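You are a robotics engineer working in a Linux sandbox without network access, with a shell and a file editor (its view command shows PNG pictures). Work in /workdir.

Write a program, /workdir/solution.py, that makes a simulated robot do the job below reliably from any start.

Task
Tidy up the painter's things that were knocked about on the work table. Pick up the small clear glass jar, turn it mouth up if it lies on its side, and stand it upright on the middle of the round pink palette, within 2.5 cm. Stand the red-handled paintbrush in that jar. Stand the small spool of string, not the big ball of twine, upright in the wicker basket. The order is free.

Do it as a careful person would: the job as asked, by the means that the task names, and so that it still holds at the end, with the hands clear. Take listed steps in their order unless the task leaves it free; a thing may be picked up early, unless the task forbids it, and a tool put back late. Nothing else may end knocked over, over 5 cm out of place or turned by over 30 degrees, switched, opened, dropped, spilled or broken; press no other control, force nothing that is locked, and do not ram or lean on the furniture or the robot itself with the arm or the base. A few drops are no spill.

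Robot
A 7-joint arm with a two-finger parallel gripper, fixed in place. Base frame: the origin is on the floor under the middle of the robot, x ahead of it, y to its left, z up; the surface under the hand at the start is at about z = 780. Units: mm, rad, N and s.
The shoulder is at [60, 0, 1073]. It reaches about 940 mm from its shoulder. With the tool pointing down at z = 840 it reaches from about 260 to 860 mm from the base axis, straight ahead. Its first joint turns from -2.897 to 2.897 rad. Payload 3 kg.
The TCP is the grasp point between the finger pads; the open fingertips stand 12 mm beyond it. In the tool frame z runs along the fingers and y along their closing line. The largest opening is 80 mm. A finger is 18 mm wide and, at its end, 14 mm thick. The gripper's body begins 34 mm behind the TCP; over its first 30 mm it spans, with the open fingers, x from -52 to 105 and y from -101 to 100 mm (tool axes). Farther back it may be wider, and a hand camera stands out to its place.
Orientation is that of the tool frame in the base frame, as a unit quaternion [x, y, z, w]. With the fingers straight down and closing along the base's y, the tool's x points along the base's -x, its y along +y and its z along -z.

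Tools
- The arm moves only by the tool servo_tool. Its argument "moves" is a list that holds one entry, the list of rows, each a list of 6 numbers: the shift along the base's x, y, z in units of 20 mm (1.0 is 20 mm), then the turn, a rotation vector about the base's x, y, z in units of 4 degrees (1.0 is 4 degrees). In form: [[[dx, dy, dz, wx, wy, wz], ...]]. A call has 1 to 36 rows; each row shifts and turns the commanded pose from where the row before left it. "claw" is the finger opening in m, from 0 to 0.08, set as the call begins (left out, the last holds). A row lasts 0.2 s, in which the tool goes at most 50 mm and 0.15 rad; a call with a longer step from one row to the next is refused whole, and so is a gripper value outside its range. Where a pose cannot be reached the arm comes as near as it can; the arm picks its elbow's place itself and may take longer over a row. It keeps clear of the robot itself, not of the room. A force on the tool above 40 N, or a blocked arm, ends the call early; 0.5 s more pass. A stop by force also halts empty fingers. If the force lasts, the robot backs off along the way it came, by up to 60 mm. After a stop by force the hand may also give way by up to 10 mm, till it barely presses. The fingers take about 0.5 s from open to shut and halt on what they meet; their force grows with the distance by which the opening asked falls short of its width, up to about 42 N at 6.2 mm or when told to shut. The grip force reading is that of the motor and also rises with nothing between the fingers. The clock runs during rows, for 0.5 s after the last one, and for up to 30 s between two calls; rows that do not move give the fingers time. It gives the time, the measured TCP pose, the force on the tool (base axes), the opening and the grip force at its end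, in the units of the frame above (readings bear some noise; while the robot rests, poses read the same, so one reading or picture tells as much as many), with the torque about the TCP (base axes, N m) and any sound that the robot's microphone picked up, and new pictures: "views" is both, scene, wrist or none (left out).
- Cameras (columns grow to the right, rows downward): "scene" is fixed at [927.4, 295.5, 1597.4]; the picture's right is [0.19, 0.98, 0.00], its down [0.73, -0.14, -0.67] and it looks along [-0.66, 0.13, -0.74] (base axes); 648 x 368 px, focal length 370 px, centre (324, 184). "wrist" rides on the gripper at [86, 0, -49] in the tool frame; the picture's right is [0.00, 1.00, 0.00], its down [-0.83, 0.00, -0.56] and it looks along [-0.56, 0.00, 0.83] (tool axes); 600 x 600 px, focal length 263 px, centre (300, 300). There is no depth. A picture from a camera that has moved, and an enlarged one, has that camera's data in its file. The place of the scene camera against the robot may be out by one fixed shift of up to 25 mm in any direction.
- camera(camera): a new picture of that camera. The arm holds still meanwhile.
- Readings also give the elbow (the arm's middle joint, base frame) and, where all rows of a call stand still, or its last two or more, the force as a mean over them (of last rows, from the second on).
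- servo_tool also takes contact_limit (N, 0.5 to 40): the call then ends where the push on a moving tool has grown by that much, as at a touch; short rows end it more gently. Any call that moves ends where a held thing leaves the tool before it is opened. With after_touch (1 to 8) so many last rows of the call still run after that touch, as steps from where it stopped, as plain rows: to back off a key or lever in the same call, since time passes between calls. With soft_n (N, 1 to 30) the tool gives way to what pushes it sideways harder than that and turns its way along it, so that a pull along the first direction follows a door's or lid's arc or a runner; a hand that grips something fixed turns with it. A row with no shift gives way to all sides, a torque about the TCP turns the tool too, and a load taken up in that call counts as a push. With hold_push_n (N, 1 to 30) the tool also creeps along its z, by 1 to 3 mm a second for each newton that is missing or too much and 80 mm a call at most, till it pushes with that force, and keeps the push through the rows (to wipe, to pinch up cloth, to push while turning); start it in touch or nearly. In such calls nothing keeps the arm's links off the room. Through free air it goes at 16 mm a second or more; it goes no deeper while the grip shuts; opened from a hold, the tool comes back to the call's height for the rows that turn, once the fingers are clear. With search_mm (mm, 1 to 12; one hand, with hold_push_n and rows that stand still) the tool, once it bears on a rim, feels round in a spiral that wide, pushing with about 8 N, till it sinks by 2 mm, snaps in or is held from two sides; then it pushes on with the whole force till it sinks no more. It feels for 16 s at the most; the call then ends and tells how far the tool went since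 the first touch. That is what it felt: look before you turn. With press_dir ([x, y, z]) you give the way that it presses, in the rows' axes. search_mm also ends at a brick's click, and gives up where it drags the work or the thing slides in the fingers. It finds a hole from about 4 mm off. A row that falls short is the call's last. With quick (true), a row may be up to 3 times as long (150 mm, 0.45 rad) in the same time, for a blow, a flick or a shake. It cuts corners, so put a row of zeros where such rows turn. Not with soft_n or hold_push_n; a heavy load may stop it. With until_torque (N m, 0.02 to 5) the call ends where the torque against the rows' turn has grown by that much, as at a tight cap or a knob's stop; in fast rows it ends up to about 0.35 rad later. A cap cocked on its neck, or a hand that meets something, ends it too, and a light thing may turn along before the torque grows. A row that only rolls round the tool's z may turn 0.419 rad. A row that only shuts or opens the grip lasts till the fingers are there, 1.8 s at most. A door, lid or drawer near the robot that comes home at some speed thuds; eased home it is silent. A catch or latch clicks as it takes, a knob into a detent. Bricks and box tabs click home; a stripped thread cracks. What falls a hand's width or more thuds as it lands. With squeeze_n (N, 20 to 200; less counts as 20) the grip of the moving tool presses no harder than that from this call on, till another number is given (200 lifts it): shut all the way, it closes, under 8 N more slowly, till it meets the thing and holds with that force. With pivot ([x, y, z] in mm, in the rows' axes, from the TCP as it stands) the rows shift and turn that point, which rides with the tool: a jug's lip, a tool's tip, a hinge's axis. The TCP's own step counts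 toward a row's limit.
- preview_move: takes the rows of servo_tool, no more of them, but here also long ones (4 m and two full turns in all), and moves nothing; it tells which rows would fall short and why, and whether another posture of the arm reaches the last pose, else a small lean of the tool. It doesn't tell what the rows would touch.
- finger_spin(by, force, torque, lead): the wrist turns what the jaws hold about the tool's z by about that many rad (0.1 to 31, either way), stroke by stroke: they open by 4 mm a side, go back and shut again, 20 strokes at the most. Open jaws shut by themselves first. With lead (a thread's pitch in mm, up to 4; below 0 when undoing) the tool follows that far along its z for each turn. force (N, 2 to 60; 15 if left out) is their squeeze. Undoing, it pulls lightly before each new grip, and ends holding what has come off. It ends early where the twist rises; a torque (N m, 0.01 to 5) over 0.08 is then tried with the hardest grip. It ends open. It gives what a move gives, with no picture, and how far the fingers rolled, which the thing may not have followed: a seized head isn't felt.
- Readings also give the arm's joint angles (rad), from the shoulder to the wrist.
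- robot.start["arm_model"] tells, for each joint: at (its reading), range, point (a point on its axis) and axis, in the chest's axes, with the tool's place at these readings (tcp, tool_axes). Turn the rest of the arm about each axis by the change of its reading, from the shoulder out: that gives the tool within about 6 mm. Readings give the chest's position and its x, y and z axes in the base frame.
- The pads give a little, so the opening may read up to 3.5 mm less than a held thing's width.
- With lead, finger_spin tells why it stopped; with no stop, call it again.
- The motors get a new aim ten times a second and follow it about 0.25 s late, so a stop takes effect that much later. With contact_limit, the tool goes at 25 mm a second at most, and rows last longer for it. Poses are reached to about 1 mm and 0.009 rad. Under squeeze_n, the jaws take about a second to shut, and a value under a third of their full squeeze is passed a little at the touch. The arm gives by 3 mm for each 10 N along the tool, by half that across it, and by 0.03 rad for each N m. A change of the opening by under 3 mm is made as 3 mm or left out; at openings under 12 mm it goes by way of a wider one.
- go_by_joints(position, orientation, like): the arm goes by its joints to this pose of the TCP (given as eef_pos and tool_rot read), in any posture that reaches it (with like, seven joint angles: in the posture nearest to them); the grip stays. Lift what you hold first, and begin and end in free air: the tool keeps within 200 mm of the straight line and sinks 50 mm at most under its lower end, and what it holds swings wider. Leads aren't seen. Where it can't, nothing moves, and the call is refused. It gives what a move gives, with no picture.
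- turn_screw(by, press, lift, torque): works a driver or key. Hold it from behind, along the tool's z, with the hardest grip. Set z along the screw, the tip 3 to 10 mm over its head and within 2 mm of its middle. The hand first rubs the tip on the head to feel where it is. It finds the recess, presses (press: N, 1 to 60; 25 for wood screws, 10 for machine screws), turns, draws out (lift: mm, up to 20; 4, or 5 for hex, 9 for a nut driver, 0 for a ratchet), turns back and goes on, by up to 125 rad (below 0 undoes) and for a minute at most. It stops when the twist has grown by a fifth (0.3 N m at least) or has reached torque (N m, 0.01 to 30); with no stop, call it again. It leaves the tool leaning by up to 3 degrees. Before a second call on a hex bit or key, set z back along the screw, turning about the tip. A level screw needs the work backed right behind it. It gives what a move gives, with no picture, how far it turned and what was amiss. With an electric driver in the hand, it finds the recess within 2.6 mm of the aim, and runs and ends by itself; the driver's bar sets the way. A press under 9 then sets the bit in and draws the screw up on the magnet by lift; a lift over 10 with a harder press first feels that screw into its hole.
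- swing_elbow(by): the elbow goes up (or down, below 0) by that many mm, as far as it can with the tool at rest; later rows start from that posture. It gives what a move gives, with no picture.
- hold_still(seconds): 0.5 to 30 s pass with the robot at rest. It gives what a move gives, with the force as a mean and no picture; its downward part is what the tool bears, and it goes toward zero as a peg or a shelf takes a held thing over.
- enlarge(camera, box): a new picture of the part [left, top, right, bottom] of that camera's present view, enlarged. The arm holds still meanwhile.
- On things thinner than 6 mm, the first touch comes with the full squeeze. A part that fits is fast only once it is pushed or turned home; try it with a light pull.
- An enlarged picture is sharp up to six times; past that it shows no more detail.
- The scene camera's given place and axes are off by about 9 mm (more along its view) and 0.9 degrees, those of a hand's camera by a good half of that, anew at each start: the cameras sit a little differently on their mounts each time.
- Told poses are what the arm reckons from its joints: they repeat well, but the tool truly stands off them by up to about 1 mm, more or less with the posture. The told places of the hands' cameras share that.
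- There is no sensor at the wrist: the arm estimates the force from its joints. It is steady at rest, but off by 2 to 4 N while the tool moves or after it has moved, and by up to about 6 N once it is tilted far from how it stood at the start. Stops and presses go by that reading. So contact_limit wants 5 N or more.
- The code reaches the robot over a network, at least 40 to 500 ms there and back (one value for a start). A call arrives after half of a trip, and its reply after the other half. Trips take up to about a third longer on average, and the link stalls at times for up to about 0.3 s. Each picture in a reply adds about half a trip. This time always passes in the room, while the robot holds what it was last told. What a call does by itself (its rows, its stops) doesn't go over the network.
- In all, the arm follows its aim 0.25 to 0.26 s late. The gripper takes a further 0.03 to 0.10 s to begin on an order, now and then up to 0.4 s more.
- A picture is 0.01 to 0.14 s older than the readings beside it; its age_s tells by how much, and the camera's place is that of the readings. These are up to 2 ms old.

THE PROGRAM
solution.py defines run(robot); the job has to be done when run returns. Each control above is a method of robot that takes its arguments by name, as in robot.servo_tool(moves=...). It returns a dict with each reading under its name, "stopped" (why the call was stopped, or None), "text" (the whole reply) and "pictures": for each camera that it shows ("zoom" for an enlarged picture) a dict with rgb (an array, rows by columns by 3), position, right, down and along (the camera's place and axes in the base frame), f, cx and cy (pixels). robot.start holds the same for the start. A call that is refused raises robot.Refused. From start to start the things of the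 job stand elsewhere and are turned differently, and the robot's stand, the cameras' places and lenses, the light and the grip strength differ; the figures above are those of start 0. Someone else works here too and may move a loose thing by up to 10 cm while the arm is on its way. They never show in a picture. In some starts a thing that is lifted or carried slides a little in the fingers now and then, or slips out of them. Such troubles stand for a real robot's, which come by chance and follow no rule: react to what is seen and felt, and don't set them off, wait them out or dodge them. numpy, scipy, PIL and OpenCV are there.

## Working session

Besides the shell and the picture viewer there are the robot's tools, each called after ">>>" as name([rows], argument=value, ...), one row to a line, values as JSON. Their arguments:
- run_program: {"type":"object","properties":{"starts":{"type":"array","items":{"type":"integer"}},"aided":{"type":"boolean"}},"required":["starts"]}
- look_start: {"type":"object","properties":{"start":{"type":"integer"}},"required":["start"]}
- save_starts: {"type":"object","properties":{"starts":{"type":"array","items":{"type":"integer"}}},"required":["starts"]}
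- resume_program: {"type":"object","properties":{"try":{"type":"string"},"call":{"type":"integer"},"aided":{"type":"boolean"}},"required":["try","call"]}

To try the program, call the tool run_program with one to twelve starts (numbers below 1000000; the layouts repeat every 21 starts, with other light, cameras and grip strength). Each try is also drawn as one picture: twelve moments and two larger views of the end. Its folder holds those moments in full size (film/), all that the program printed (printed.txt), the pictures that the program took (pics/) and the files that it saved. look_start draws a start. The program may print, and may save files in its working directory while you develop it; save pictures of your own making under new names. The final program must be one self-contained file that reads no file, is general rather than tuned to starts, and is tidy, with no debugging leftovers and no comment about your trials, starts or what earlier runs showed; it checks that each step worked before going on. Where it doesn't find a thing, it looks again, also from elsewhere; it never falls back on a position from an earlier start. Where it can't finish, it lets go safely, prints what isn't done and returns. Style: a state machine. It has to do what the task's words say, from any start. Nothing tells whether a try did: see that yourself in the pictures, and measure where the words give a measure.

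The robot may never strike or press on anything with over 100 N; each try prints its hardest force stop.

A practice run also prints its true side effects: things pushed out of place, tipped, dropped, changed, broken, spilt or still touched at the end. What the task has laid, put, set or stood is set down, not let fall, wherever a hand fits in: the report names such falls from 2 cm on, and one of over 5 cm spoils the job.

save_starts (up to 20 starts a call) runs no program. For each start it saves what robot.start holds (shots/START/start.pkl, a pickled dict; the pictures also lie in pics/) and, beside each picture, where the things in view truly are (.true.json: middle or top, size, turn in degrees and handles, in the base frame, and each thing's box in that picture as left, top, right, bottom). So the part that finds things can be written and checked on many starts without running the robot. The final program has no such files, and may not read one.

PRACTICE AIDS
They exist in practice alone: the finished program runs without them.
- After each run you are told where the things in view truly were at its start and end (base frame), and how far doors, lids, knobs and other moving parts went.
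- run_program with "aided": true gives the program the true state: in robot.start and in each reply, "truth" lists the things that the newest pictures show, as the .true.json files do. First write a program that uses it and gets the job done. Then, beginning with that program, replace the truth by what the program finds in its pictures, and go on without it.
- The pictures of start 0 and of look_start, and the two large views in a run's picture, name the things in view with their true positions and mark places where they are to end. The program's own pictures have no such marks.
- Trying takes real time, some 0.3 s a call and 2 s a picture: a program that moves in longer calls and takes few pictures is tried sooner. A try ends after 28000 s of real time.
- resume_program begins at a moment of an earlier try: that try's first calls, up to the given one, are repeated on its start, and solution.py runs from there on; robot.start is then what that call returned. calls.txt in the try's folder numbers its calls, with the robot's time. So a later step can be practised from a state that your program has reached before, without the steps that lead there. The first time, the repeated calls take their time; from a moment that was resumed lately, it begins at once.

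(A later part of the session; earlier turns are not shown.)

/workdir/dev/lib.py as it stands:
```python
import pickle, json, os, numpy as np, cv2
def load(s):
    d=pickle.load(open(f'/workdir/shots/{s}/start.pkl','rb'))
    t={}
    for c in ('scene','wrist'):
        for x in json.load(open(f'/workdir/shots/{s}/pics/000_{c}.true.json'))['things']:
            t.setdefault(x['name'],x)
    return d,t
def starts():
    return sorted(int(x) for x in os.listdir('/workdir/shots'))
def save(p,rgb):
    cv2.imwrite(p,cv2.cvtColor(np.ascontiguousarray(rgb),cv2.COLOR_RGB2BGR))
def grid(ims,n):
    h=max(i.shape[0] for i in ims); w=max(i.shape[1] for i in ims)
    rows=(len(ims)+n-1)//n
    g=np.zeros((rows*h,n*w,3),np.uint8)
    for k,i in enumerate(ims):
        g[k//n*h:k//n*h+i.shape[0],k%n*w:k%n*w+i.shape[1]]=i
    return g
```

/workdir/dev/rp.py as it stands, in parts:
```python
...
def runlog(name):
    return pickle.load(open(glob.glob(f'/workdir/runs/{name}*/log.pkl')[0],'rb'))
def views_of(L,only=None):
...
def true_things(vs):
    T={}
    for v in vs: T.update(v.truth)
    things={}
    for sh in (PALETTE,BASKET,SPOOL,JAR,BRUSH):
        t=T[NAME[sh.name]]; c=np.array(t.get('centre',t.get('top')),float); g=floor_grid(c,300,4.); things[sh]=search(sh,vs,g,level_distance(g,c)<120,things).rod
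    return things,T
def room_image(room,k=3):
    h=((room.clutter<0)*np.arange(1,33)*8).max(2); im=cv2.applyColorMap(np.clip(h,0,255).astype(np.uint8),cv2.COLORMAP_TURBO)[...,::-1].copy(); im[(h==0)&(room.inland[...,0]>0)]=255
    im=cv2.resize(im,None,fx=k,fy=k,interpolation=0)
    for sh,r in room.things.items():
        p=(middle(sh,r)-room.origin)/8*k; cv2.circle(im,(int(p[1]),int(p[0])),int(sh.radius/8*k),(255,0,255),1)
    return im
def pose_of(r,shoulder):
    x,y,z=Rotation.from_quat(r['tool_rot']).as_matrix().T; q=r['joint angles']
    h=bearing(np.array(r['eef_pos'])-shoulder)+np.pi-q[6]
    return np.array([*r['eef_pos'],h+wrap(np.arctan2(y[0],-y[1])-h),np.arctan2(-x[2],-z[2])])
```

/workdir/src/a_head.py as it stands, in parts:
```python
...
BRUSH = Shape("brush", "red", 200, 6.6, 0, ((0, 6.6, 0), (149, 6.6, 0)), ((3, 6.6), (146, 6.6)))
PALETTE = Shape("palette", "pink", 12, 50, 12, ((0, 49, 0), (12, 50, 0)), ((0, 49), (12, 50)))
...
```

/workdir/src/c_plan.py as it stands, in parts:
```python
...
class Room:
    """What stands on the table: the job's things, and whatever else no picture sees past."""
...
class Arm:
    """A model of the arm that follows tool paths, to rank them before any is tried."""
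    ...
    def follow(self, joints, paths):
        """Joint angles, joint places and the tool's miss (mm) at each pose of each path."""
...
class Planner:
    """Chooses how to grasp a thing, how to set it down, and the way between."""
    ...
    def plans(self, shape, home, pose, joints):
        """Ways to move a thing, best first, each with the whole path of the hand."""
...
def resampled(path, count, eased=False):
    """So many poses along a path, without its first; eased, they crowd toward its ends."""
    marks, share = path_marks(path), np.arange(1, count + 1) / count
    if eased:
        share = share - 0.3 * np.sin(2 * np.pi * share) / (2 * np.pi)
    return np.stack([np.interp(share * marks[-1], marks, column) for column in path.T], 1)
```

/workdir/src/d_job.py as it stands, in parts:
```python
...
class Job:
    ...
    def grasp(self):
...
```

```bash
cd /workdir && cat src/b_eyes.py
```

```text
# ------------------------------------------------------------------------------------ vision

def table_colour(rgb):
    """The median colour of the yellow table top, or None where too little of it shows."""
    r, g, b = rgb[:380:2, ::2].reshape(-1, 3).T.astype(float) + 8
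    yellow = (b < 0.66 * g) & (g > 0.6 * r) & (g < 1.08 * r) & (g > 100)
    if yellow.mean() < 0.1:
        return None
    unclipped = yellow & (r < 260)
    redness = np.median((r / g)[unclipped if unclipped.sum() > 300 else yellow])
    return np.median(g[yellow]) * np.array([redness, 1.0, np.median((b / g)[yellow])])


def log_colours(rgb, table):
    return np.log((cv2.GaussianBlur(rgb.astype(np.float32), (0, 0), 0.8) + 8) / np.float32(table))


def colour_maps(rgb, table):
    """How much each pixel looks like each material, judged against the table's own colour."""
    logs = log_colours(rgb, table)
    light, blue = logs[..., 1], logs[..., 2] - logs[..., 1]
    warm = logs[..., 0] - light + 0.3 * blue
    soft_blue, soft_warm = (cv2.GaussianBlur(m, (0, 0), 1.2) for m in (blue, warm))
    pink = ramp(blue, 0.6, 0.95) * ramp(warm, 0.3, 0.6)
    red = ramp(warm, 0.25, 0.65) * ramp(blue, 1.0, 0.8)
    off_grey = warm - 0.3 * blue + 0.21, blue - 0.69
    chroma, white = np.hypot(*off_grey), light + np.minimum(np.minimum(*off_grey), 0)
    tan = (ramp(blue, 0.1, 0.25) * ramp(blue, 0.7, 0.55) * ramp(soft_warm, 0.02, 0.07)
           * ramp(warm, 0.42, 0.3) * ramp(light, -1.2, -0.85) * ramp(light, 0.2, 0.1))
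    dark = cv2.morphologyEx(ramp(light, -0.5, -0.9), cv2.MORPH_CLOSE, disc(4))
    wood = (soft_blue < 0.15) & (light > -0.55) & (np.abs(soft_warm) < 0.17)
    sheen = (soft_blue < 0.45) & (light > 0.2 * soft_blue) & (np.abs(soft_warm) < 0.06)
    flat = wood | sheen | (pink > 0.5) | ((blue > 1.15) & (warm < 0.1))
    flat = cv2.morphologyEx(flat.astype(np.float32), cv2.MORPH_OPEN, disc(2))
    return {"pink": pink, "red": red, "tan": tan, "dark": dark, "grey": ramp(chroma, 0.4, 0.15),
            "glass": ramp(chroma, 0.66, 0.2) * ramp(white, -0.75, -0.4),
            "wood": wood.astype(np.float32),
            "flat": cv2.morphologyEx(flat, cv2.MORPH_CLOSE, disc(2))}


def disc(radius):
    return cv2.getStructuringElement(cv2.MORPH_ELLIPSE, (2 * radius + 1, 2 * radius + 1))


def outline(shape, rod, eye):
    """Points on the outline of a thing as seen from the eye, with their outward directions."""
    height = (eye - rod.foot) @ rod.axis
    across = eye - rod.foot - height * rod.axis + 1e-6
    toward = unit(across)
    frame = np.array([toward, np.cross(rod.axis, toward)])
    (s0, r0), (s1, r1) = shape.flank
    grazing = (r0 + (r1 - r0) * (height - s0) / (s1 - s0)) / np.linalg.norm(across)
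    spacing = max(3.0, shape.radius / 10)
    points, tangents, outward = [], [], []
    for (s, radius, rounding), end in zip(shape.rims, (-1, 1)):
        angles = np.linspace(0, 2 * np.pi, int(2 * np.pi * radius / spacing), endpoint=False)
        in_ferrule = shape.name == BRUSH.name and end > 0
        angles = angles[(np.cos(angles) > grazing) != (end * (height - s) > 0 and not in_ferrule)]
        radial = np.c_[np.cos(angles), np.sin(angles)] @ frame
        points.append(station(rod, s) + radius * radial)
        tangents.append(np.c_[-np.sin(angles), np.cos(angles)] @ frame)
        outward.append(np.c_[radial * (not in_ferrule) + end * rod.axis,
                             np.full(len(angles), rounding)])
    if abs(grazing) < 1:
        share = np.linspace(0, 1, max(2, int((s1 - s0) / spacing)))
        for side in (-1, 1):
            radial = np.array([grazing, side * np.sqrt(1 - grazing ** 2)]) @ frame
            a, b = station(rod, s0) + r0 * radial, station(rod, s1) + r1 * radial
            points.append(a + np.outer(share, b - a))
            tangents.append(np.tile(b - a, (len(share), 1)))
            outward.append(np.tile(np.append(radial, 0), (len(share), 1)))
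    points, outward = np.vstack(points), np.vstack(outward)
    normals = unit(np.cross(np.vstack(tangents), points - eye))
    normals *= np.where(np.sum(normals * outward[:, :3], 1) < 0, -1, 1)[:, None]
    return points + outward[:, 3:] * normals, normals


class View:
    """A picture of the hand camera."""

    def __init__(self, reply, mount, table):
        picture = reply["pictures"]["wrist"]
        self.rgb, self.f = picture["rgb"], picture["f"]
        self.centre = np.array([picture["cx"], picture["cy"]])
        self.told_place = np.array(picture["position"])
        self.told_axes = np.array([picture[k] for k in ("right", "down", "along")]).T
        self.tcp, self.opening = np.array(reply["eef_pos"]), reply["width"]
        self.tool = Rotation.from_quat(reply["tool_rot"]).as_matrix()
        own = table_colour(self.rgb)
        self.table = table if own is None else own
        self.maps = colour_maps(self.rgb, self.table)
        self.remount(mount)

    def remount(self, mount):
        self.eye = self.told_place + self.told_axes @ mount[:3]
        self.axes = self.told_axes @ Rotation.from_rotvec(mount[3:]).as_matrix()

    def project(self, points):
        local = (points - self.eye) @ self.axes
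        return self.centre + self.f * local[..., :2] / np.maximum(local[..., 2:], 1.0)

    def on_plane(self, pixels, z=TABLE):
        rays = np.c_[(pixels - self.centre) / self.f, np.ones(len(pixels))] @ self.axes.T
        return self.eye + rays * ((z - self.eye[2]) / np.minimum(rays[:, 2:], -1e-3))

    def from_above(self, image, grid, height):
        """An image laid out on the cells of a floor grid that is raised by a height."""
        origin = grid[0, 0]
        span = np.c_[grid[0, 1] - origin, grid[1, 0] - origin, origin + height * UP - self.eye]
        lens = np.c_[self.f * np.eye(3, 2), np.append(self.centre - 0.5, 1)]
        return cv2.warpPerspective(image, lens @ self.axes.T @ span, grid.shape[1::-1],
                                   flags=cv2.INTER_LINEAR | cv2.WARP_INVERSE_MAP)

    def cover(self, points, margin=0):
        """The mask of the pixels that a convex body covers."""
        mask = np.zeros(self.rgb.shape[:2], np.uint8)
        points = points[(points - self.eye) @ self.axes[:, 2] > 5]
        if len(points):
            corners = np.clip(self.project(points), -9000, 9000).astype(np.int32)
            cv2.fillConvexPoly(mask, cv2.convexHull(corners), 1)
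        return (cv2.dilate(mask, disc(margin)) if margin else mask) > 0

    def cover_of(self, shape, rod, margin=0):
        mask = self.cover(outline(shape, rod, self.eye)[0], margin)
        if shape is BRUSH:
            head = ring_points(shape._replace(radius=HEAD_RADIUS), rod, [FERRULE[0], shape.length], 12)
            mask |= self.cover(head, margin)
        return mask

    @property
    def palm_row(self):
        return int(self.project(self.tcp + self.tool @ (20.0, 0.0, -34.0))[1]) - 16

    @cached_property
    def clear(self):
        """1 where the hand does not hide the room."""
        hidden = np.any([self.cover(self.tcp + part @ self.tool.T, 7)
                         for part in finger_parts(self.opening)], axis=0)
        hidden[self.palm_row:] = True
        return (~hidden).astype(np.float32)

    def hide(self, shape, rod):
        self.clear[self.cover_of(shape, rod, 5)] = 0

    @staticmethod
    def sample(image, pixels, order=1):
        where = np.moveaxis(pixels[..., ::-1] - 0.5, -1, 0)
        return ndimage.map_coordinates(image, where, order=order, mode="constant")

    def sees(self, pixels):
        return self.sample(self.clear, pixels) > 0.99

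    def contrast(self, shape, inner, outer):
        """How surely a thing ends between these pixels, and which of them can be seen."""
        colour = self.maps[shape.colour]
        return (self.sample(colour, inner) - self.sample(colour, outer),
                self.sees(inner) & self.sees(outer))

    @cached_property
    def grain(self):
        """Places and descriptors of the marks on the table top."""
        near_wood = cv2.morphologyEx(self.maps["wood"], cv2.MORPH_CLOSE, disc(5)).astype(np.uint8)
        marks, descriptors = cv2.SIFT_create(1200, contrastThreshold=0.012).detectAndCompute(
            cv2.cvtColor(self.rgb, cv2.COLOR_RGB2GRAY), near_wood)
        return np.array([m.pt for m in marks]).reshape(-1, 2) + 0.25, descriptors


class HeldView:
    """A view of the held thing. It lies in the hand's shade, so any edge counts for it."""

    def __init__(self, view):
        self.view, self.eye, self.project = view, view.eye, view.project
        self.channels = cv2.split(log_colours(view.rgb, view.table))
        pads = [view.cover(view.tcp + part @ view.tool.T) for part in finger_parts(view.opening)[:2]]
        self.clear = (~np.any(pads, axis=0)).astype(np.float32)
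        self.clear[view.palm_row:] = 0

    def contrast(self, shape, inner, outer):
        sample, colour = self.view.sample, self.view.maps[shape.colour]
        edge = np.linalg.norm([sample(c, inner) - sample(c, outer) for c in self.channels], axis=0)
        own = np.maximum(sample(colour, inner) - sample(colour, outer), 0)
        return (0.65 * np.tanh(edge / 0.3) + 0.35 * own,
                sample(self.clear, inner) * sample(self.clear, outer) > 0.99)


class Mount:
    """The error of the hand camera's mount, found from marks that several pictures share."""

    ENOUGH_VIEWS = 11

    def __init__(self):
        self.error = np.zeros(6)
        self.views, self.pairs = [], []

    def learn(self, view):
        if len(self.views) >= self.ENOUGH_VIEWS or len(view.grain[0]) < 12:
            return
        self.pairs += [pair for other in self.views[-5:] if (pair := self.match(view, other))]
        self.views.append(view)
        if self.pairs:
            self.error = least_squares(self.misfit, self.error, loss="soft_l1", f_scale=0.7,
                                       x_scale=[1, 1, 1, 0.002, 0.002, 0.002]).x
            for known in self.views:
                known.remount(self.error)

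    @staticmethod
    def match(one, other):
        (a, a_looks), (b, b_looks) = one.grain, other.grain
        near = np.linalg.norm(one.on_plane(a)[:, None] - other.on_plane(b), axis=2) < 45
        found = cv2.BFMatcher().knnMatch(a_looks, b_looks, 2, mask=near.astype(np.uint8))
        good = [m[0] for m in found if len(m) == 2 and m[0].distance < 0.75 * m[1].distance]
        if len(good) < 12:
            return None
        a, b = a[[m.queryIdx for m in good]], b[[m.trainIdx for m in good]]
        plane, agree = cv2.findHomography(a, b, cv2.RANSAC, 1.5)
        if plane is None or agree.sum() < 12:
            return None
        return one, other, a[agree.ravel() > 0], b[agree.ravel() > 0]

    def misfit(self, error):
        for view in self.views:
            view.remount(error)
        return np.concatenate([error / (10, 10, 10, 0.02, 0.02, 0.02)]
                              + [(one.on_plane(a) - other.on_plane(b))[:, :2].ravel()
                                 for one, other, a, b in self.pairs])


# A posture turns a few numbers into a rod: where they start, and how far each may stray.
Posture = namedtuple("Posture", "build start spread")
Fit = namedtuple("Fit", "rod score seen")


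def standing(shape, point, z=TABLE, inverted=False):
    def build(p):
        foot = np.array([p[0], p[1], z])
        return Rod(foot + shape.length * UP, -UP) if inverted else Rod(foot, UP)
    return Posture(build, point[:2], (50, 50))


def lying(shape, point, azimuth, slope=0.0, z=TABLE):
    def build(p):
        axis = np.cos(p[3]) * level(p[2]) + np.sin(p[3]) * UP
        height = z + (shape.flank[0][1] * np.cos(p[3]) + shape.length / 2 * abs(np.sin(p[3])))
        return Rod(np.array([p[0], p[1], height]) - axis * shape.length / 2, axis)
    return Posture(build, (point[0], point[1], azimuth, slope), (50, 50, 1.0, 0.1))


def leaning(foot, axis):
    """A rod with its foot at a known height, free to lean any way."""
    return Posture(lambda p: Rod(np.array([p[0], p[1], foot[2]]), unit(np.array([p[2], p[3], 1]))),
                   (*foot[:2], *axis[:2] / axis[2]), (10, 10, 0.5, 0.5))


def gripped(view, hold, slide=0.0, turn=0.0):
    """A held rod that may have slid along itself, or turned about the closing line."""
    reach = hold.foot @ hold.axis
    pivot = hold.foot - reach * hold.axis

    def build(p):
        axis = Rotation.from_rotvec((0, p[2], 0)).apply(hold.axis)
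        foot = pivot + (reach + p[0]) * axis + p[1] * np.cross((0, 1, 0), axis) + (0, p[3], 0)
        return Rod(view.tcp + view.tool @ foot, view.tool @ axis)
    return Posture(build, (slide, 0, turn, 0), (15, 3, 0.3, 1))


def edge_offsets(view, shape, rod, reach):
    """For the points of a thing's outline: how far off, in pixels, its colour really ends."""
    points, normals = outline(shape, rod, view.eye)
    pixels = view.project(points)
    out = view.project(points + normals) - pixels
    scale = np.maximum(np.linalg.norm(out, axis=1), 1e-6)
    steps = np.arange(-10, 11) * np.maximum(reach * scale / 8, 0.5)[:, None]
    probes = pixels[:, None] + unit(out)[:, None] * steps[..., None]
    drop, shown = view.contrast(shape, probes[:, :-3], probes[:, 3:])
    drop = np.maximum(drop[:, :-1] + drop[:, 1:], 0) / 2 * shown[:, :-1] * shown[:, 1:]
    ticks = np.arange(-8, 9)
    peak = np.argmax(drop * np.exp(-(ticks / 9.0) ** 2), axis=1)
    near = drop ** 2 * (np.abs(ticks - ticks[peak][:, None]) <= 2)
    offset = np.sum(near * steps[:, 2:-2], 1) / (near.sum(1) + 1e-9)
    return points, normals * scale[:, None], offset, drop[np.arange(len(peak)), peak], scale


def outline_score(shape, rod, views):
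    """The contrast along a thing's outline (1 at best), and how much of the outline shows."""
    contrasts, total = [], 0
    for view in views:
        points, normals = outline(shape, rod, view.eye)
        pixels = view.project(points)
        out = view.project(points + normals) - pixels
        step = unit(out) * np.maximum(0.08 * shape.radius * np.linalg.norm(out, axis=1), 2)[:, None]
        contrast, shown = view.contrast(shape, pixels - step, pixels + step)
        contrasts.append(contrast[shown])
        total += len(points) / len(views)
    contrasts = np.concatenate(contrasts)
    enough = min(0.35 * len(views), 1.2) * total
    return contrasts.sum() / max(len(contrasts), enough), len(contrasts) / total


def fit(shape, posture, views, reaches=(16, 12, 8, 5, 3, 3)):
    """Move a thing's outline onto the edges of its colour in all the views."""
    start, spread = np.array(posture.start, float), np.array(posture.spread, float)
    values = start.copy()
    for reach in reaches:
        rod = posture.build(values)
        nudged = [posture.build(values + nudge) for nudge in 1e-3 * np.diag(spread)]
        shifts = np.array([n.foot - rod.foot for n in nudged]) * 1e3
        turns = np.cross(rod.axis, [n.axis for n in nudged]) * 1e3
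        rows, wanted = [np.eye(len(values))], [(start - values) / spread]
        for view in views:
            points, normals, offset, drop, scale = edge_offsets(view, shape, rod, reach)
            weight = 0.5 * drop / np.hypot(1, offset / np.maximum(0.4 * reach * scale, 0.7))
            motion = normals @ shifts.T + np.cross(points - rod.foot, normals) @ turns.T
            rows.append(weight[:, None] * motion)
            wanted.append(weight * offset)
        values += spread * np.linalg.lstsq(np.vstack(rows), np.concatenate(wanted), rcond=None)[0]
    rod = posture.build(values)
    return Fit(rod, *outline_score(shape, rod, views))


def mean_colour(views, colour, points):
    """A colour's strength at points in space, over the views that see them."""
    total, count = 0.0, 0.0
    for view in views:
        pixels = view.project(points)
        shown = view.sees(pixels)
        total, count = total + shown * view.sample(view.maps[colour], pixels), count + shown
    return total / np.maximum(count, 1)


def floor_grid(centre, reach, step):
    xs, ys = (np.arange(c - reach, c + reach, step) for c in centre[:2])
    return np.stack(np.meshgrid(xs, ys, [TABLE], indexing="ij"), -1)[:, :, 0]


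def table_top(views, grid):
    """The cells of a floor grid that lie on the table."""
    wood = ndimage.binary_opening(mean_colour(views, "wood", grid) > 0.5, iterations=3)
    top = np.zeros(wood.shape, np.uint8)
    if wood.any():
        cv2.fillConvexPoly(top, cv2.convexHull(cv2.findNonZero(wood.astype(np.uint8))), 1)
    return top > 0


def patterned_tops(views, grid):
    """Points where all the views show the same pattern: they lie on top of something."""
    def mean(image):
        return cv2.blur(image, (7, 7))

    greys = [cv2.GaussianBlur(view.rgb.mean(2, dtype=np.float32), (0, 0),
                              2.0 * view.f / (view.eye[2] - TABLE)) for view in views]
    best, tops = np.zeros(grid.shape[:2]), np.full(grid.shape[:2], np.nan)
    for height in np.arange(0, 140, 3.0):
        total = energy = count = 0
        for view, grey in zip(views, greys):
            shown = (mean(view.from_above(view.clear, grid, height)) > 0.99).astype(np.float32)
            pattern = view.from_above(grey, grid, height)
            pattern -= mean(pattern)
            pattern *= shown / np.sqrt(mean(pattern ** 2) + 9)
            total, energy, count = total + pattern, energy + pattern ** 2, count + shown
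        agreement = mean((total ** 2 - energy) / np.maximum(count * (count - 1), 1))
        agreement = np.where(agreement > np.where(count > 2, 0.55, 0.75), agreement, 0)
        tops[agreement > 0.9 * best] = height
        best = np.maximum(best, agreement)
    return (grid + tops[..., None] * UP)[best > 0]


def blobs(shape, views, grid, allowed, lies, count=8):
    """The most likely places and directions for a thing, from its colour seen from above."""
    step = grid[1, 0, 0] - grid[0, 0, 0]
    half = shape.rims[1][0] / 2
    colour = mean_colour(views, shape.colour, grid + UP * (shape.radius if lies else half))
    border = max(8.0, 0.3 * shape.radius)
    span = int((np.hypot(half, shape.radius) + border) / step) + 1
    x, y = np.mgrid[-span:span + 1, -span:span + 1] * step
    azimuths = np.arange(0, np.pi, min(np.pi / 8, shape.radius / half)) if lies else [0.0]
    responses = []
    for a in azimuths:
        along, across = x * np.cos(a) + y * np.sin(a), y * np.cos(a) - x * np.sin(a)
        out = (np.maximum(np.abs(along) - half, np.abs(across) - shape.radius) if lies
               else np.hypot(x, y) - 0.9 * shape.radius)
        inside, around = out <= 0, (out > step / 2) & (out <= border + step / 2)
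        responses.append(cv2.filter2D(colour, -1, inside / inside.sum() - around / around.sum()))
    best = np.max(responses, axis=0) * allowed
    peaks = np.argwhere((best > 0.2) & (best == ndimage.maximum_filter(best, int(40 / step))))
    return [(grid[i, j], azimuths[np.argmax([r[i, j] for r in responses])])
            for i, j in sorted(peaks, key=lambda p: -best[p[0], p[1]])[:count]]


def appraise(shape, posture, views):
    """Fit a thing, and temper the score of its outline by what else it has to show."""
    mouth_up = shape is JAR and is_upright(posture.build(posture.start))
    rod, score, seen = fit(LIP if mouth_up else shape, posture, views)

    def along(colour, span):
        return mean_colour(views, colour, station(rod, np.linspace(*span, 6))).mean()

    if shape is BRUSH and rod.axis[2] > 0.7:
        score = outline_score(STEM, rod, views)[0]
    elif shape is BRUSH:
        score *= 0.55 + 0.45 * ramp(along("grey", FERRULE) - along("grey", BRISTLES), 0, 0.6)
    if shape is JAR:
        if mouth_up:
            score = 0.7 * score + 0.3 * outline_score(JAR, rod, views)[0]
        elif abs(rod.axis[2]) < 0.7:
            score *= 0.9 + 0.2 * lip_bulge(rod, views)
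        score *= 1 - 0.6 * along("tan", (20, 65))
    return Fit(rod, score, seen)


def lip_bulge(rod, views):
    """How much wider a lying jar is at its mouth than at its foot, from -1 to 1."""
    bulges = []
    for view in views:
        stations = station(rod, np.array([[79.0, 81.0], [4.0, 6.0]]))[:, :, None, None]
        aside = unit(np.cross(rod.axis, view.eye - rod.foot))
        pixels = view.project(stations + np.multiply.outer([[-31.0, -33.0], [31.0, 33.0]], aside))
        if view.sees(pixels).all():
            mouth, foot = view.sample(view.maps["glass"], pixels)
            bulges.append(mouth.mean() - foot.mean())
    return np.clip(2 * np.mean(bulges), -1, 1) if bulges else 0.0


def rest_height(point, things):
    """The height of what a thing stands on at this point."""
    for shape in (BASKET, PALETTE):
        if shape in things and level_distance(point, things[shape].foot) < 0.6 * shape.radius:
            return things[shape].foot[2] + shape.floor
    return TABLE


def postures_in_jar(jar):
    yield leaning(station(jar, JAR.floor), UP)
    for azimuth in np.arange(0, 2 * np.pi, np.pi / 6):
        yield leaning(station(jar, JAR.floor) - 20 * level(azimuth), unit(level(azimuth) + 2 * UP))


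def search(shape, views, grid, allowed, things):
    """The best fit of a thing within the allowed cells, given the things that may carry it."""
    postures = []
    if shape is not BRUSH:
        for point, _ in blobs(shape, views, grid, allowed, False):
            z = rest_height(point, things) if shape in LOOSE else TABLE
            postures.append(standing(shape, point, z))
            if shape is JAR:
                postures.append(standing(shape, point, z, inverted=True))
    if shape in LOOSE:
        for point, azimuth in blobs(shape, views, grid, allowed, True):
            for a in (azimuth, azimuth + np.pi):
                to_middle = (shape.length - shape.rims[1][0]) / 2 * level(a)
                postures.append(lying(shape, point + to_middle, a))
    if shape is BRUSH and JAR in things and is_upright(things[JAR]):
        postures += postures_in_jar(things[JAR])
    fits = [appraise(shape, posture, views) for posture in postures]
    return max(fits, key=lambda found: found.score, default=Fit(None, 0.0, 0.0))


def refit(shape, rod, views, things):
    """Fit a thing again, starting from where it was last seen."""
    centre = middle(shape, rod)
    if abs(rod.axis[2]) > 0.95 and shape is not BRUSH:
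        z = rest_height(centre, things) if shape in LOOSE else TABLE
        posture = standing(shape, centre, z, inverted=rod.axis[2] < 0)
    elif rod.axis[2] > 0.7:
        posture = leaning(*rod)
    else:
        posture = lying(shape, centre, bearing(rod.axis), np.arcsin(rod.axis[2]))
        if len(views) == 1:
            posture = posture._replace(spread=posture.spread[:3] + (0.001,))
    return appraise(shape, posture, views)



def fit_in_hand(shape, hold, view):
    """How a thing lies in the tool's axes, given how it is thought to; None if it isn't there."""
    close_up, sure = [HeldView(view)], {BRUSH: 0.85, JAR: 0.68, SPOOL: 0.86}[shape]
    rod, score, _ = fit(shape, gripped(view, hold), close_up, (5, 3, 3, 2, 2))
    if score < sure:
        for slide, turn in itertools.product((0, -12, 12), (0, -0.2, 0.2, -0.45, 0.45)):
            other = fit(shape, gripped(view, hold, slide, turn), close_up, (8, 5, 3, 2, 2))
            if other.score > score + 0.04:
                rod, score, _ = other
    if score < 0.7 * sure:
        return None
    return Rod((rod.foot - view.tcp) @ view.tool, rod.axis @ view.tool)
```

```bash
cd /workdir && cat src/z_dev.py dev/sum.sh dev/show.sh dev/rp.py dev/t4.py; ls runs dev
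```

```text
# ======================= development harness (not part of the final program) =======================
import pickle as _pk, time as _tm, traceback as _tb, os as _os
np.set_printoptions(precision=2, suppress=True, linewidth=220)
_NAME = {'jar': 'brush jar', 'spool': 'string spool', 'brush': 'wash brush', 'palette': 'round palette', 'basket': 'wicker basket'}
_LOG, _TRUTH, _LINES = [], {}, []
def _say(*a):
    _LINES.append(' '.join(str(x) for x in a))
    if _os.environ.get('DEVOUT'): print(_LINES[-1])
class _Rec:
    def __init__(s, robot):
        s._r, s.start, s.Refused = robot, robot.start, robot.Refused
        _LOG.append(('start', {}, robot.start)); s._note(robot.start)
    def _note(s, r):
        for t in r.get('truth') or []:
            if t['name'] in _NAME.values() or t['name'] == 'wash brush jar':
                if t['name'] == 'wicker basket' and 'centre' in t: continue
                _TRUTH[t['name']] = t
    def __getattr__(s, n):
        def call(**k):
            try: r = getattr(s._r, n)(**k)
            except s.Refused as e:
                _LOG.append((n, k, str(e))); _say('   REFUSED', n, e); raise
            _LOG.append((n, k, r)); s._note(r)
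            if n == 'servo_tool' and (r['stopped'] or 'contact_limit' in k or not np.any(k['moves'][0])):
                _say(f"   #{len(_LOG)-1} t={r['clock']} z={r['eef_pos'][2]} w={r['width']} ff={r['finger_force']} F={r['contact_force']} q={np.array(r['joint angles'])}", (r['stopped'] or '')[:110])
            if 'sound' in r['text']: _say('   SOUND', [l for l in r['text'].split('\n') if 'sound' in l])
            if n == 'preview_move' and 'would fall short: row' in r['text']: _say('   preview', r['text'][17:110])
            return r
        return call
def _err(shape, rod):
    t = _TRUTH.get(_NAME[shape.name])
    if not t or rod is None: return ''
    return f"err {(middle(shape, rod) - t['centre']) if 'centre' in t else (rod.foot - t['top'])[:2]} tilt{t.get('tilt')}".replace('  ', ' ')
def _wrap(cls, name, after=None, before=None):
    f = getattr(cls, name)
    def g(self, *a, **k):
        if before: before(self, *a)
        t = _tm.process_time()
        try: r = f(self, *a, **k)
        except Interrupted as e:
            _say('   !!', name, e); raise
        if after: after(self, r, _tm.process_time() - t, *a)
        return r
    setattr(cls, name, g)
for _s in State:
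    if _s is not State.END:
        _wrap(Job, _s.name.lower(), before=lambda j, n=_s.name: _say(f"{n} #{len(_LOG)-1} t={j.hand.reply['clock']}", j.shape.name if j.shape else ''))
_search, _refit = search, refit
def search(shape, views, *a):
    r = _search(shape, views, *a)
    _say(f'   search {shape.name} {r.score:.2f} seen {r.seen:.1f}', *((middle(shape, r.rod).round(0), r.rod.axis, _err(shape, r.rod)) if r.rod else ())); return r
def refit(shape, rod, views, *a):
    r = _refit(shape, rod, views, *a)
    _say(f'   refit {shape.name} {r.score:.2f} seen {r.seen:.1f}', middle(shape, r.rod).round(0), r.rod.axis, _err(shape, r.rod)); return r
def _plan(j, p, dt, *a):
    if p: _say(f'   plan cost {p.cost:.1f} of {len(a[0])} home={p.home} g={p.grasp[:3].round(0)}{np.degrees(p.grasp[3:]).round(0)} s={p.setting[:3].round(0)}{np.degrees(p.setting[3:]).round(0)} hold={p.load.hold.foot.round(1)}')
    else: _say('   no plan of', len(a[0]))
_wrap(Job, 'first_possible', _plan)
_fih = fit_in_hand
def fit_in_hand(shape, hold, v):
    h = _fih(shape, hold, v); w = lambda h: Rod(v.tcp + v.tool @ h.foot, v.tool @ h.axis)
    if h is None: _say('   hold NONE', _err(shape, w(hold)))
    else: _say('   hold', f'sc {outline_score(shape, w(h), [HeldView(v)])[0]:.2f} d={displacement(shape, h, hold):.0f}', h.foot.round(0), f'{np.degrees(np.arctan2(-h.axis[0], -h.axis[2])):.1f}', f'w={v.opening}', 'at', v.tcp.round(0), _err(shape, w(h)), f'mine{np.degrees(np.arccos(w(h).axis[2])):.0f}')
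    return h
_wrap(Hand, 'glide', before=lambda h, path, *a: _say(f'   carry top {np.atleast_2d(path)[:, 2].max() - 780:.0f}') if a == (24,) else None)
_run = run
def run(robot):
    try: _run(_Rec(robot))
    except Exception:
        _say(_tb.format_exc()); print(_tb.format_exc()[-600:])
    finally:
        if not _os.environ.get('DEVOUT'):
            open('dev.txt', 'w').write('\n'.join(_LINES) + '\n'); _pk.dump(_LOG, open('log.pkl', 'wb'))
#!/bin/bash
# only the unusual lines of runs
python3 - "$@" <<'PY'
import sys,re,glob
for a in sys.argv[1:]:
  for d in sorted(glob.glob(f'/workdir/runs/{a}*'),key=lambda d:int(d.split('start')[-1])):
    print('=====',d.split('/')[-1]); out=[]; st=''; tops=[]
    for l in open(d+'/dev.txt').read().split('\n'):
        l=re.sub(r' +',' ',l).replace('[ ','[').replace(' ]',']')
        if re.match(r'[A-Z_]+ #',l): w=l.split(); st=w[0][:4]+w[1]; continue
        if m:=re.match(r' carry top (\d+)',l): tops.append(m[1]); continue
        m=re.match(r' (search|refit) (\w+) ([-\d.]+).*err \[([^\]]*)\]',l)
        if m:
            e=max(abs(float(x)) for x in m[4].split())
            if float(m[3])>(0.5 if m[2]=='jar' else .6) and e<(7 if m[2] in('basket','palette') else 5): continue
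        m=re.match(r' hold sc ([\d.]+) d=(\d+).*err \[([^\]]*)\]',l)
        if m and int(m[2])<6 and max(abs(float(x)) for x in m[3].split())<5: continue
        if re.match(r' #',l):
            if 'stopped' not in l or 'changed by as much' in l: continue
            l=re.sub(r' (t=\S+|ff=\S+|q=\[.*?\])','',l)
        if ' plan cost' in l:
            if not st.startswith('PREP'): continue
            l=re.sub(r' hold=.*','',l)
        if l and not re.match(' !! glide',l) and not (out and out[-1].endswith(l[:170]) and '!!' in l): out.append(st+l[:170])
    print('\n'.join(out),'| tops',*tops)
PY
#!/bin/bash
# compact dev.txt: drops fits that are good and close to the truth
python3 - "$@" <<'PY'
import sys,re,glob
for a in sys.argv[1:]:
    d=glob.glob(f'/workdir/runs/{a}*')[0]; print('=====',d.split('/')[-1]); out=[]
    for l in open(d+'/dev.txt').read().split('\n'):
        m=re.match(r'\s+(search|refit) (\w+) ([\d.]+).*err \[([^\]]*)\]',l)
        if m:
            e=max(abs(float(x)) for x in m[4].split())
            if float(m[3])>0.55 and e<(6 if m[2]=='basket' else 4): continue
        l=re.sub(r' +',' ',l).replace('[ ','[').replace(' ]',']')
        if re.match(r' #',l):
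            if 'stopped' not in l and 'ff=0' in l: continue
            l=re.sub(r' (t=\S+|ff=\S+|q=\[.*?\])','',l).replace('the force on the tool changed by as much as was asked','touch')
            l=re.sub(r'; the commanded.*','',l)
        if re.match(r'[A-Z_]+ #',l):
            w=l.split(); l=w[0][:4]+w[1]+(':'+w[-1] if w[0]=='INSPECT' else '')
            if out and re.match(r'[A-Z_]{4}#',out[-1]): out[-1]+=' '+l; continue
        out.append(l[:200])
    print('\n'.join(out))
PY
"""offline helpers: load a run's log and rebuild its views"""
import sys,time,glob; sys.path.insert(0,'/workdir/dev')
from lib import *
exec(''.join(open(f'/workdir/src/{n}.py').read() for n in ('a_head','b_eyes','c_plan','d_job')))
np.set_printoptions(precision=2,suppress=True,linewidth=200)
NAME={'jar':'brush jar','spool':'string spool','brush':'wash brush','palette':'round palette','basket':'wicker basket'}
def runlog(name):
    return pickle.load(open(glob.glob(f'/workdir/runs/{name}*/log.pkl')[0],'rb'))
def views_of(L,only=None):
    m=Mount(); V={}; last=None; table=(230,190,95)
    for k,(n,a,r) in enumerate(L):
        if isinstance(r,str) or n=='preview_move': continue
        last={**(last or {}),**r}
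        if n in('start','camera') and 'wrist' in r['pictures']:
            if only is not None and k not in only and len(m.views)>=m.ENOUGH_VIEWS: continue
            v=View(last,m.error,table); table=v.table; m.learn(v); v.truth={t['name']:t for t in r.get('truth') or []}; V[k]=v
    for v in V.values(): v.remount(m.error)
    return V
def crop(v,img,c,half,S=200):
    uv=v.project(np.array(c,float)); half=half*v.f/((np.array(c)-v.eye)@v.axes[:,2]); k=S/(2*half)
    M=np.array([[k,0,-(uv[0]-.5-half)*k],[0,k,-(uv[1]-.5-half)*k]])
    return cv2.warpAffine(img,M,(S,S),flags=cv2.INTER_LINEAR)
def drawn(v,shape,rod,img=None,col=(0,0,255)):
    im=(v.rgb if img is None else img).copy()
    for p in v.project(outline(shape,rod,v.eye)[0]):
        if 0<=p[0]<600 and 0<=p[1]<600: im[int(p[1]),int(p[0])]=col
    return im
def grey(m): return np.dstack([np.clip(m*255,0,255).astype(np.uint8)]*3)
def true_things(vs):
    T={}
    for v in vs: T.update(v.truth)
    things={}
    for sh in (PALETTE,BASKET,SPOOL,JAR,BRUSH):
        t=T[NAME[sh.name]]; c=np.array(t.get('centre',t.get('top')),float); g=floor_grid(c,300,4.); things[sh]=search(sh,vs,g,level_distance(g,c)<120,things).rod
    return things,T
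def room_image(room,k=3):
    h=((room.clutter<0)*np.arange(1,33)*8).max(2); im=cv2.applyColorMap(np.clip(h,0,255).astype(np.uint8),cv2.COLORMAP_TURBO)[...,::-1].copy(); im[(h==0)&(room.inland[...,0]>0)]=255
    im=cv2.resize(im,None,fx=k,fy=k,interpolation=0)
    for sh,r in room.things.items():
        p=(middle(sh,r)-room.origin)/8*k; cv2.circle(im,(int(p[1]),int(p[0])),int(sh.radius/8*k),(255,0,255),1)
    return im
def pose_of(r,shoulder):
    x,y,z=Rotation.from_quat(r['tool_rot']).as_matrix().T; q=r['joint angles']
    h=bearing(np.array(r['eef_pos'])-shoulder)+np.pi-q[6]
    return np.array([*r['eef_pos'],h+wrap(np.arctan2(y[0],-y[1])-h),np.arctan2(-x[2],-z[2])])
exec(open('/workdir/dev/rp.py').read())
L=runlog('008_start7'); ks=(122,124,126,128,130,132,134,136); V=views_of(L[:137],ks); vs=[V[k] for k in ks]; things,T=true_things(vs)
room=Room(vs,things[PALETTE].foot,things); arm=Arm(L[0][2]); P=Planner(arm,room); r=L[135][2]; pose=pose_of(r,arm.shoulder); J=np.array(r['joint angles'])
g=[g for g,fl in P.grasps(BRUSH,things[BRUSH])][16]; load=Load(BRUSH,rod_in_tool(g[0],things[BRUSH]))
S,c=P.settings(load,True); st=arm.strain(J,arm.arc(pose,S,16),room,15); q,pl,miss=arm.follow(J,arm.arc(pose,S,16))
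for s,a,b,qq,m in zip(S,c,st,q[:,-1],miss[:,-1]): print(np.degrees(s[3:]).round(),a.round(1),b.round(1),qq,m.round(1))
Q=P.ranked
def ranked(plans,paths,joints):
    dense=np.array([resampled(p,90) for p in paths]); q,pl,miss=arm.follow(joints,dense)
    for p,qq,m,d in list(zip(plans,q,miss,dense))[:8]:
        sl=np.minimum(qq-arm.low,arm.high-qq); k=np.unravel_index(sl.argmin(),sl.shape)
        print(p.cost.round(1),np.degrees(p.grasp[3:]).round(),np.degrees(p.setting[3:]).round(),m.max().round(1),m.argmax(),k,sl.min().round(2),d[:,2].max().round())
    return Q(plans,paths,joints)
P.ranked=ranked; print(len(P.plans(BRUSH,True,pose,J)),len(P.plans(BRUSH,False,pose,J)))
dev:
cal.py
col.py
hand.py
lib.py
rp.py
sc0.png
sc18.png
sc9.png
shape.py
show.sh
sum.sh
t.png
t1.py
t2.py
t3.py
t4.py
wr0.png
wr18.png
wr9.png

runs:
003_start0
004_start11
004_start15
004_start4
005_start4
006_start11
006_start15
006_start4
007_start0
007_start1
007_start2
007_start3
007_start4
007_start5
008_start0
008_start10
008_start12
008_start6
008_start7
008_start8
```

```bash
cd /workdir && cat > dev/t4.py <<'E'
exec(open('/workdir/dev/rp.py').read())
import os
if not os.path.exists('/tmp/c7.pkl'):
    L=runlog('008_start7'); ks=(122,124,126,128,130,132,134,136); V=views_of(L[:137],ks); vs=[V[k] for k in ks]; things,T=true_things(vs)
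    room=Room(vs,things[PALETTE].foot,things); pickle.dump((room.__dict__,L[0][2],L[135][2]),open('/tmp/c7.pkl','wb'))
d,st,r=pickle.load(open('/tmp/c7.pkl','rb')); room=Room.__new__(Room); room.__dict__=d; things=room.things
arm=Arm(st); P=Planner(arm,room); pose=pose_of(r,arm.shoulder); J=np.array(r['joint angles'])
for s,rod in things.items(): print(s.name,rod)
save(room_image(room),'/tmp/room.png') if 0 else cv2.imwrite('/tmp/room.png',room_image(room)[...,::-1])
Q=P.ranked
def ranked(plans,paths,joints):
    dense=np.array([resampled(p,90) for p in paths]); q,pl,miss=arm.follow(joints,dense)
    for p,qq,m,d in list(zip(plans,q,miss,dense))[:24]:
        sl=np.minimum(qq-arm.low,arm.high-qq); k=np.unravel_index(sl.argmin(),sl.shape)
        print(p.cost.round(1),p.grasp[:3].round(),np.degrees(p.grasp[3:]).round(),np.degrees(p.setting[3:]).round(),m.max().round(1),m.argmax(),k,sl.min().round(2),d[:,2].max().round())
    for a,qq,m,w in list(zip(dense[0],q[0],miss[0],pl[0]))[::3]: print(a[:3].round(),np.degrees(a[3:]).round(),qq,m.round(),w[4].round(),np.linalg.norm(w[4]-arm.shoulder).round())
    return Q(plans,paths,joints)
P.ranked=ranked; print(len(P.plans(BRUSH,True,pose,J)))
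E
python3 dev/t4.py
```

```text
palette Rod(foot=array([602.54,  85.45, 780.  ]), axis=array([0., 0., 1.]))
basket Rod(foot=array([893.07,  10.25, 780.  ]), axis=array([0., 0., 1.]))
spool Rod(foot=array([889.92,  11.06, 786.  ]), axis=array([0., 0., 1.]))
jar Rod(foot=array([604.  ,  88.66, 792.  ]), axis=array([0., 0., 1.]))
brush Rod(foot=array([431.65, 263.07, 786.6 ]), axis=array([-0.85, -0.53,  0.  ]))
1.6 [323. 195. 795.] [392. -15.] [324.  75.] 518.1 89 (np.int64(33), np.int64(3)) 0.0 1031.0
1.7 [323. 195. 795.] [392. -15.] [309.  75.] 91.6 41 (np.int64(32), np.int64(3)) 0.0 1031.0
1.8 [323. 195. 795.] [392. -15.] [294.  75.] 93.4 40 (np.int64(31), np.int64(3)) 0.0 1031.0
1.9 [323. 195. 795.] [392. -15.] [279.  75.] 95.5 39 (np.int64(30), np.int64(3)) 0.0 1031.0
2.0 [321. 195. 796.] [392. -22.] [309.  68.] 91.3 43 (np.int64(30), np.int64(3)) 0.0 1032.0
2.0 [323. 195. 795.] [392. -15.] [264.  75.] 96.9 38 (np.int64(29), np.int64(3)) 0.0 1030.0
2.1 [321. 195. 796.] [392. -22.] [294.  68.] 92.5 42 (np.int64(29), np.int64(3)) 0.0 1032.0
2.2 [323. 195. 795.] [392. -15.] [249.  75.] 93.0 36 (np.int64(28), np.int64(3)) 0.0 1030.0
2.3 [321. 195. 796.] [392. -22.] [279.  68.] 93.5 41 (np.int64(28), np.int64(3)) 0.0 1032.0
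2.4 [324. 196. 795.] [392.  -8.] [309.  82.] 24.6 42 (np.int64(38), np.int64(3)) 0.0 1030.0
2.4 [321. 195. 796.] [392. -22.] [264.  68.] 96.6 39 (np.int64(27), np.int64(3)) 0.0 1032.0
2.4 [321. 195. 796.] [392. -22.] [324.  68.] 93.7 89 (np.int64(31), np.int64(3)) 0.0 1032.0
2.5 [324. 196. 795.] [392.  -8.] [324.  82.] 455.5 89 (np.int64(39), np.int64(3)) 0.0 1030.0
2.5 [324. 196. 795.] [392.  -8.] [294.  82.] 23.1 40 (np.int64(36), np.int64(3)) 0.0 1030.0
2.5 [321. 195. 796.] [392. -22.] [249.  68.] 96.8 33 (np.int64(26), np.int64(3)) 0.0 1032.0
2.6 [324. 196. 795.] [392.  -8.] [279.  82.] 24.5 39 (np.int64(35), np.int64(3)) 0.0 1030.0
2.7 [335. 203. 796.] [392. -22.] [309.  68.] 58.4 43 (np.int64(32), np.int64(3)) 0.0 1018.0
2.8 [324. 196. 795.] [392.  -8.] [264.  82.] 27.2 41 (np.int64(34), np.int64(3)) 0.0 1029.0
2.8 [336. 204. 795.] [392. -15.] [309.  75.] 146.0 49 (np.int64(35), np.int64(3)) 0.0 1017.0
2.9 [336. 204. 795.] [392. -15.] [324.  75.] 417.7 89 (np.int64(36), np.int64(3)) 0.0 1017.0
2.9 [335. 203. 796.] [392. -22.] [294.  68.] 59.2 42 (np.int64(31), np.int64(3)) 0.0 1018.0
3.0 [335. 203. 796.] [392. -22.] [324.  68.] 60.0 89 (np.int64(33), np.int64(3)) 0.0 1018.0
3.0 [336. 204. 795.] [392. -15.] [294.  75.] 89.9 48 (np.int64(34), np.int64(3)) 0.0 1017.0
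3.0 [335. 203. 796.] [392. -22.] [279.  68.] 58.5 40 (np.int64(30), np.int64(3)) 0.0 1018.0
[339. 303. 958.] [232. -15.] [-0.08 -0.17  0.91  2.46  0.12  1.04 -0.17] 0.0 [ 307.  287. 1181.] 394.0
[338. 294. 953.] [243. -15.] [-0.06 -0.19  0.89  2.5   0.09  1.01 -0.34] 0.0 [ 299.  282. 1174.] 383.0
[336. 285. 947.] [254. -15.] [-0.03 -0.21  0.88  2.54  0.06  0.97 -0.51] 0.0 [ 289.  276. 1167.] 371.0
[334. 277. 942.] [265. -15.] [-0.   -0.24  0.86  2.59  0.03  0.91 -0.68] 0.0 [ 278.  267. 1159.] 356.0
[333. 268. 936.] [276. -15.] [ 0.03 -0.27  0.83  2.64  0.01  0.85 -0.85] 0.0 [ 267.  257. 1151.] 339.0
[331. 259. 930.] [287. -15.] [ 0.07 -0.29  0.8   2.7  -0.02  0.78 -1.03] 0.0 [ 256.  245. 1142.] 322.0
[328. 251. 925.] [299. -15.] [ 0.11 -0.32  0.76  2.76 -0.04  0.71 -1.2 ] 0.0 [ 246.  231. 1133.] 303.0
[326. 242. 919.] [310. -15.] [ 0.15 -0.34  0.72  2.82 -0.06  0.62 -1.38] 0.0 [ 237.  215. 1123.] 283.0
[324. 234. 913.] [321. -15.] [ 0.2  -0.36  0.66  2.88 -0.08  0.54 -1.56] 0.0 [ 228.  199. 1114.] 264.0
[321. 226. 908.] [332. -15.] [ 0.25 -0.37  0.6   2.94 -0.1   0.45 -1.74] 0.0 [ 221.  181. 1104.] 244.0
[318. 218. 902.] [343. -15.] [ 0.3  -0.37  0.52  2.99 -0.14  0.36 -1.92] 0.0 [ 216.  163. 1094.] 226.0
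[315. 210. 896.] [354. -15.] [ 0.35 -0.37  0.42  3.04 -0.18  0.27 -2.11] 6.0 [ 213.  146. 1087.] 213.0
[312. 202. 891.] [366. -15.] [ 0.42 -0.36  0.3   3.04 -0.24  0.19 -2.3 ] 40.0 [ 221.  138. 1089.] 213.0
[309. 194. 885.] [377. -15.] [ 0.5  -0.36  0.14  3.04 -0.31  0.13 -2.49] 69.0 [ 230.  126. 1091.] 213.0
[305. 187. 879.] [388. -15.] [ 0.6  -0.36 -0.05  3.04 -0.42  0.08 -2.67] 90.0 [ 241.  110. 1090.] 213.0
[312. 189. 840.] [392. -15.] [-0.16 -0.1   0.7   3.04 -0.37 -0.17 -2.77] 56.0 [ 240.  105. 1032.] 213.0
[323. 195. 807.] [392. -15.] [ 0.16  0.2   0.63  3.02  0.54 -0.34 -3.46] 0.0 [194. 149. 986.] 218.0
[342. 195. 844.] [387.  -9.] [-0.03 -0.07  0.72  2.98  0.23  0.06 -3.15] 0.0 [ 236.  143. 1035.] 230.0
[370. 194. 872.] [380.   0.] [-0.08 -0.14  0.69  2.83  0.22  0.43 -3.09] 0.0 [ 290.  159. 1079.] 280.0
[399. 189. 899.] [374.   9.] [-0.15 -0.11  0.67  2.65  0.16  0.73 -3.  ] 0.0 [ 350.  165. 1117.] 337.0
[428. 183. 927.] [367.  18.] [-0.2  -0.02  0.63  2.46  0.12  1.   -2.92] 0.0 [ 413.  162. 1150.] 396.0
[458. 174. 954.] [360.  27.] [-0.24  0.09  0.59  2.25  0.11  1.25 -2.84] 0.0 [ 476.  148. 1177.] 454.0
[487. 163. 982.] [353.  36.] [-0.26  0.22  0.56  2.05  0.13  1.48 -2.76] 0.0 [ 537.  124. 1197.] 509.0
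[ 516.  149. 1009.] [347.  45.] [-0.29  0.34  0.52  1.84  0.18  1.7  -2.68] 0.0 [ 594.   90. 1212.] 559.0
[ 544.  133. 1031.] [340.  53.] [-0.31  0.48  0.49  1.63  0.25  1.89 -2.58] 0.0 [ 643.   47. 1214.] 602.0
[ 572.  114. 1030.] [333.  62.] [-0.33  0.63  0.46  1.46  0.34  2.02 -2.49] 0.0 [ 683.   -1. 1188.] 634.0
[ 600.   93. 1030.] [326.  71.] [-0.36  0.78  0.44  1.29  0.45  2.13 -2.39] 0.0 [ 713.  -54. 1157.] 660.0
[611.  83. 995.] [324.  75.] [-0.37  0.88  0.42  1.23  0.48  2.13 -2.38] 0.0 [ 723.  -74. 1110.] 668.0
[611.  83. 937.] [324.  75.] [-0.35  0.97  0.4   1.23  0.44  2.07 -2.44] 0.0 [ 724.  -71. 1055.] 668.0
[647.  57. 936.] [324.  75.] [-0.32  1.17  0.4   0.86  0.42  2.23 -2.36] 0.0 [ 758. -102. 1050.] 706.0
0
```

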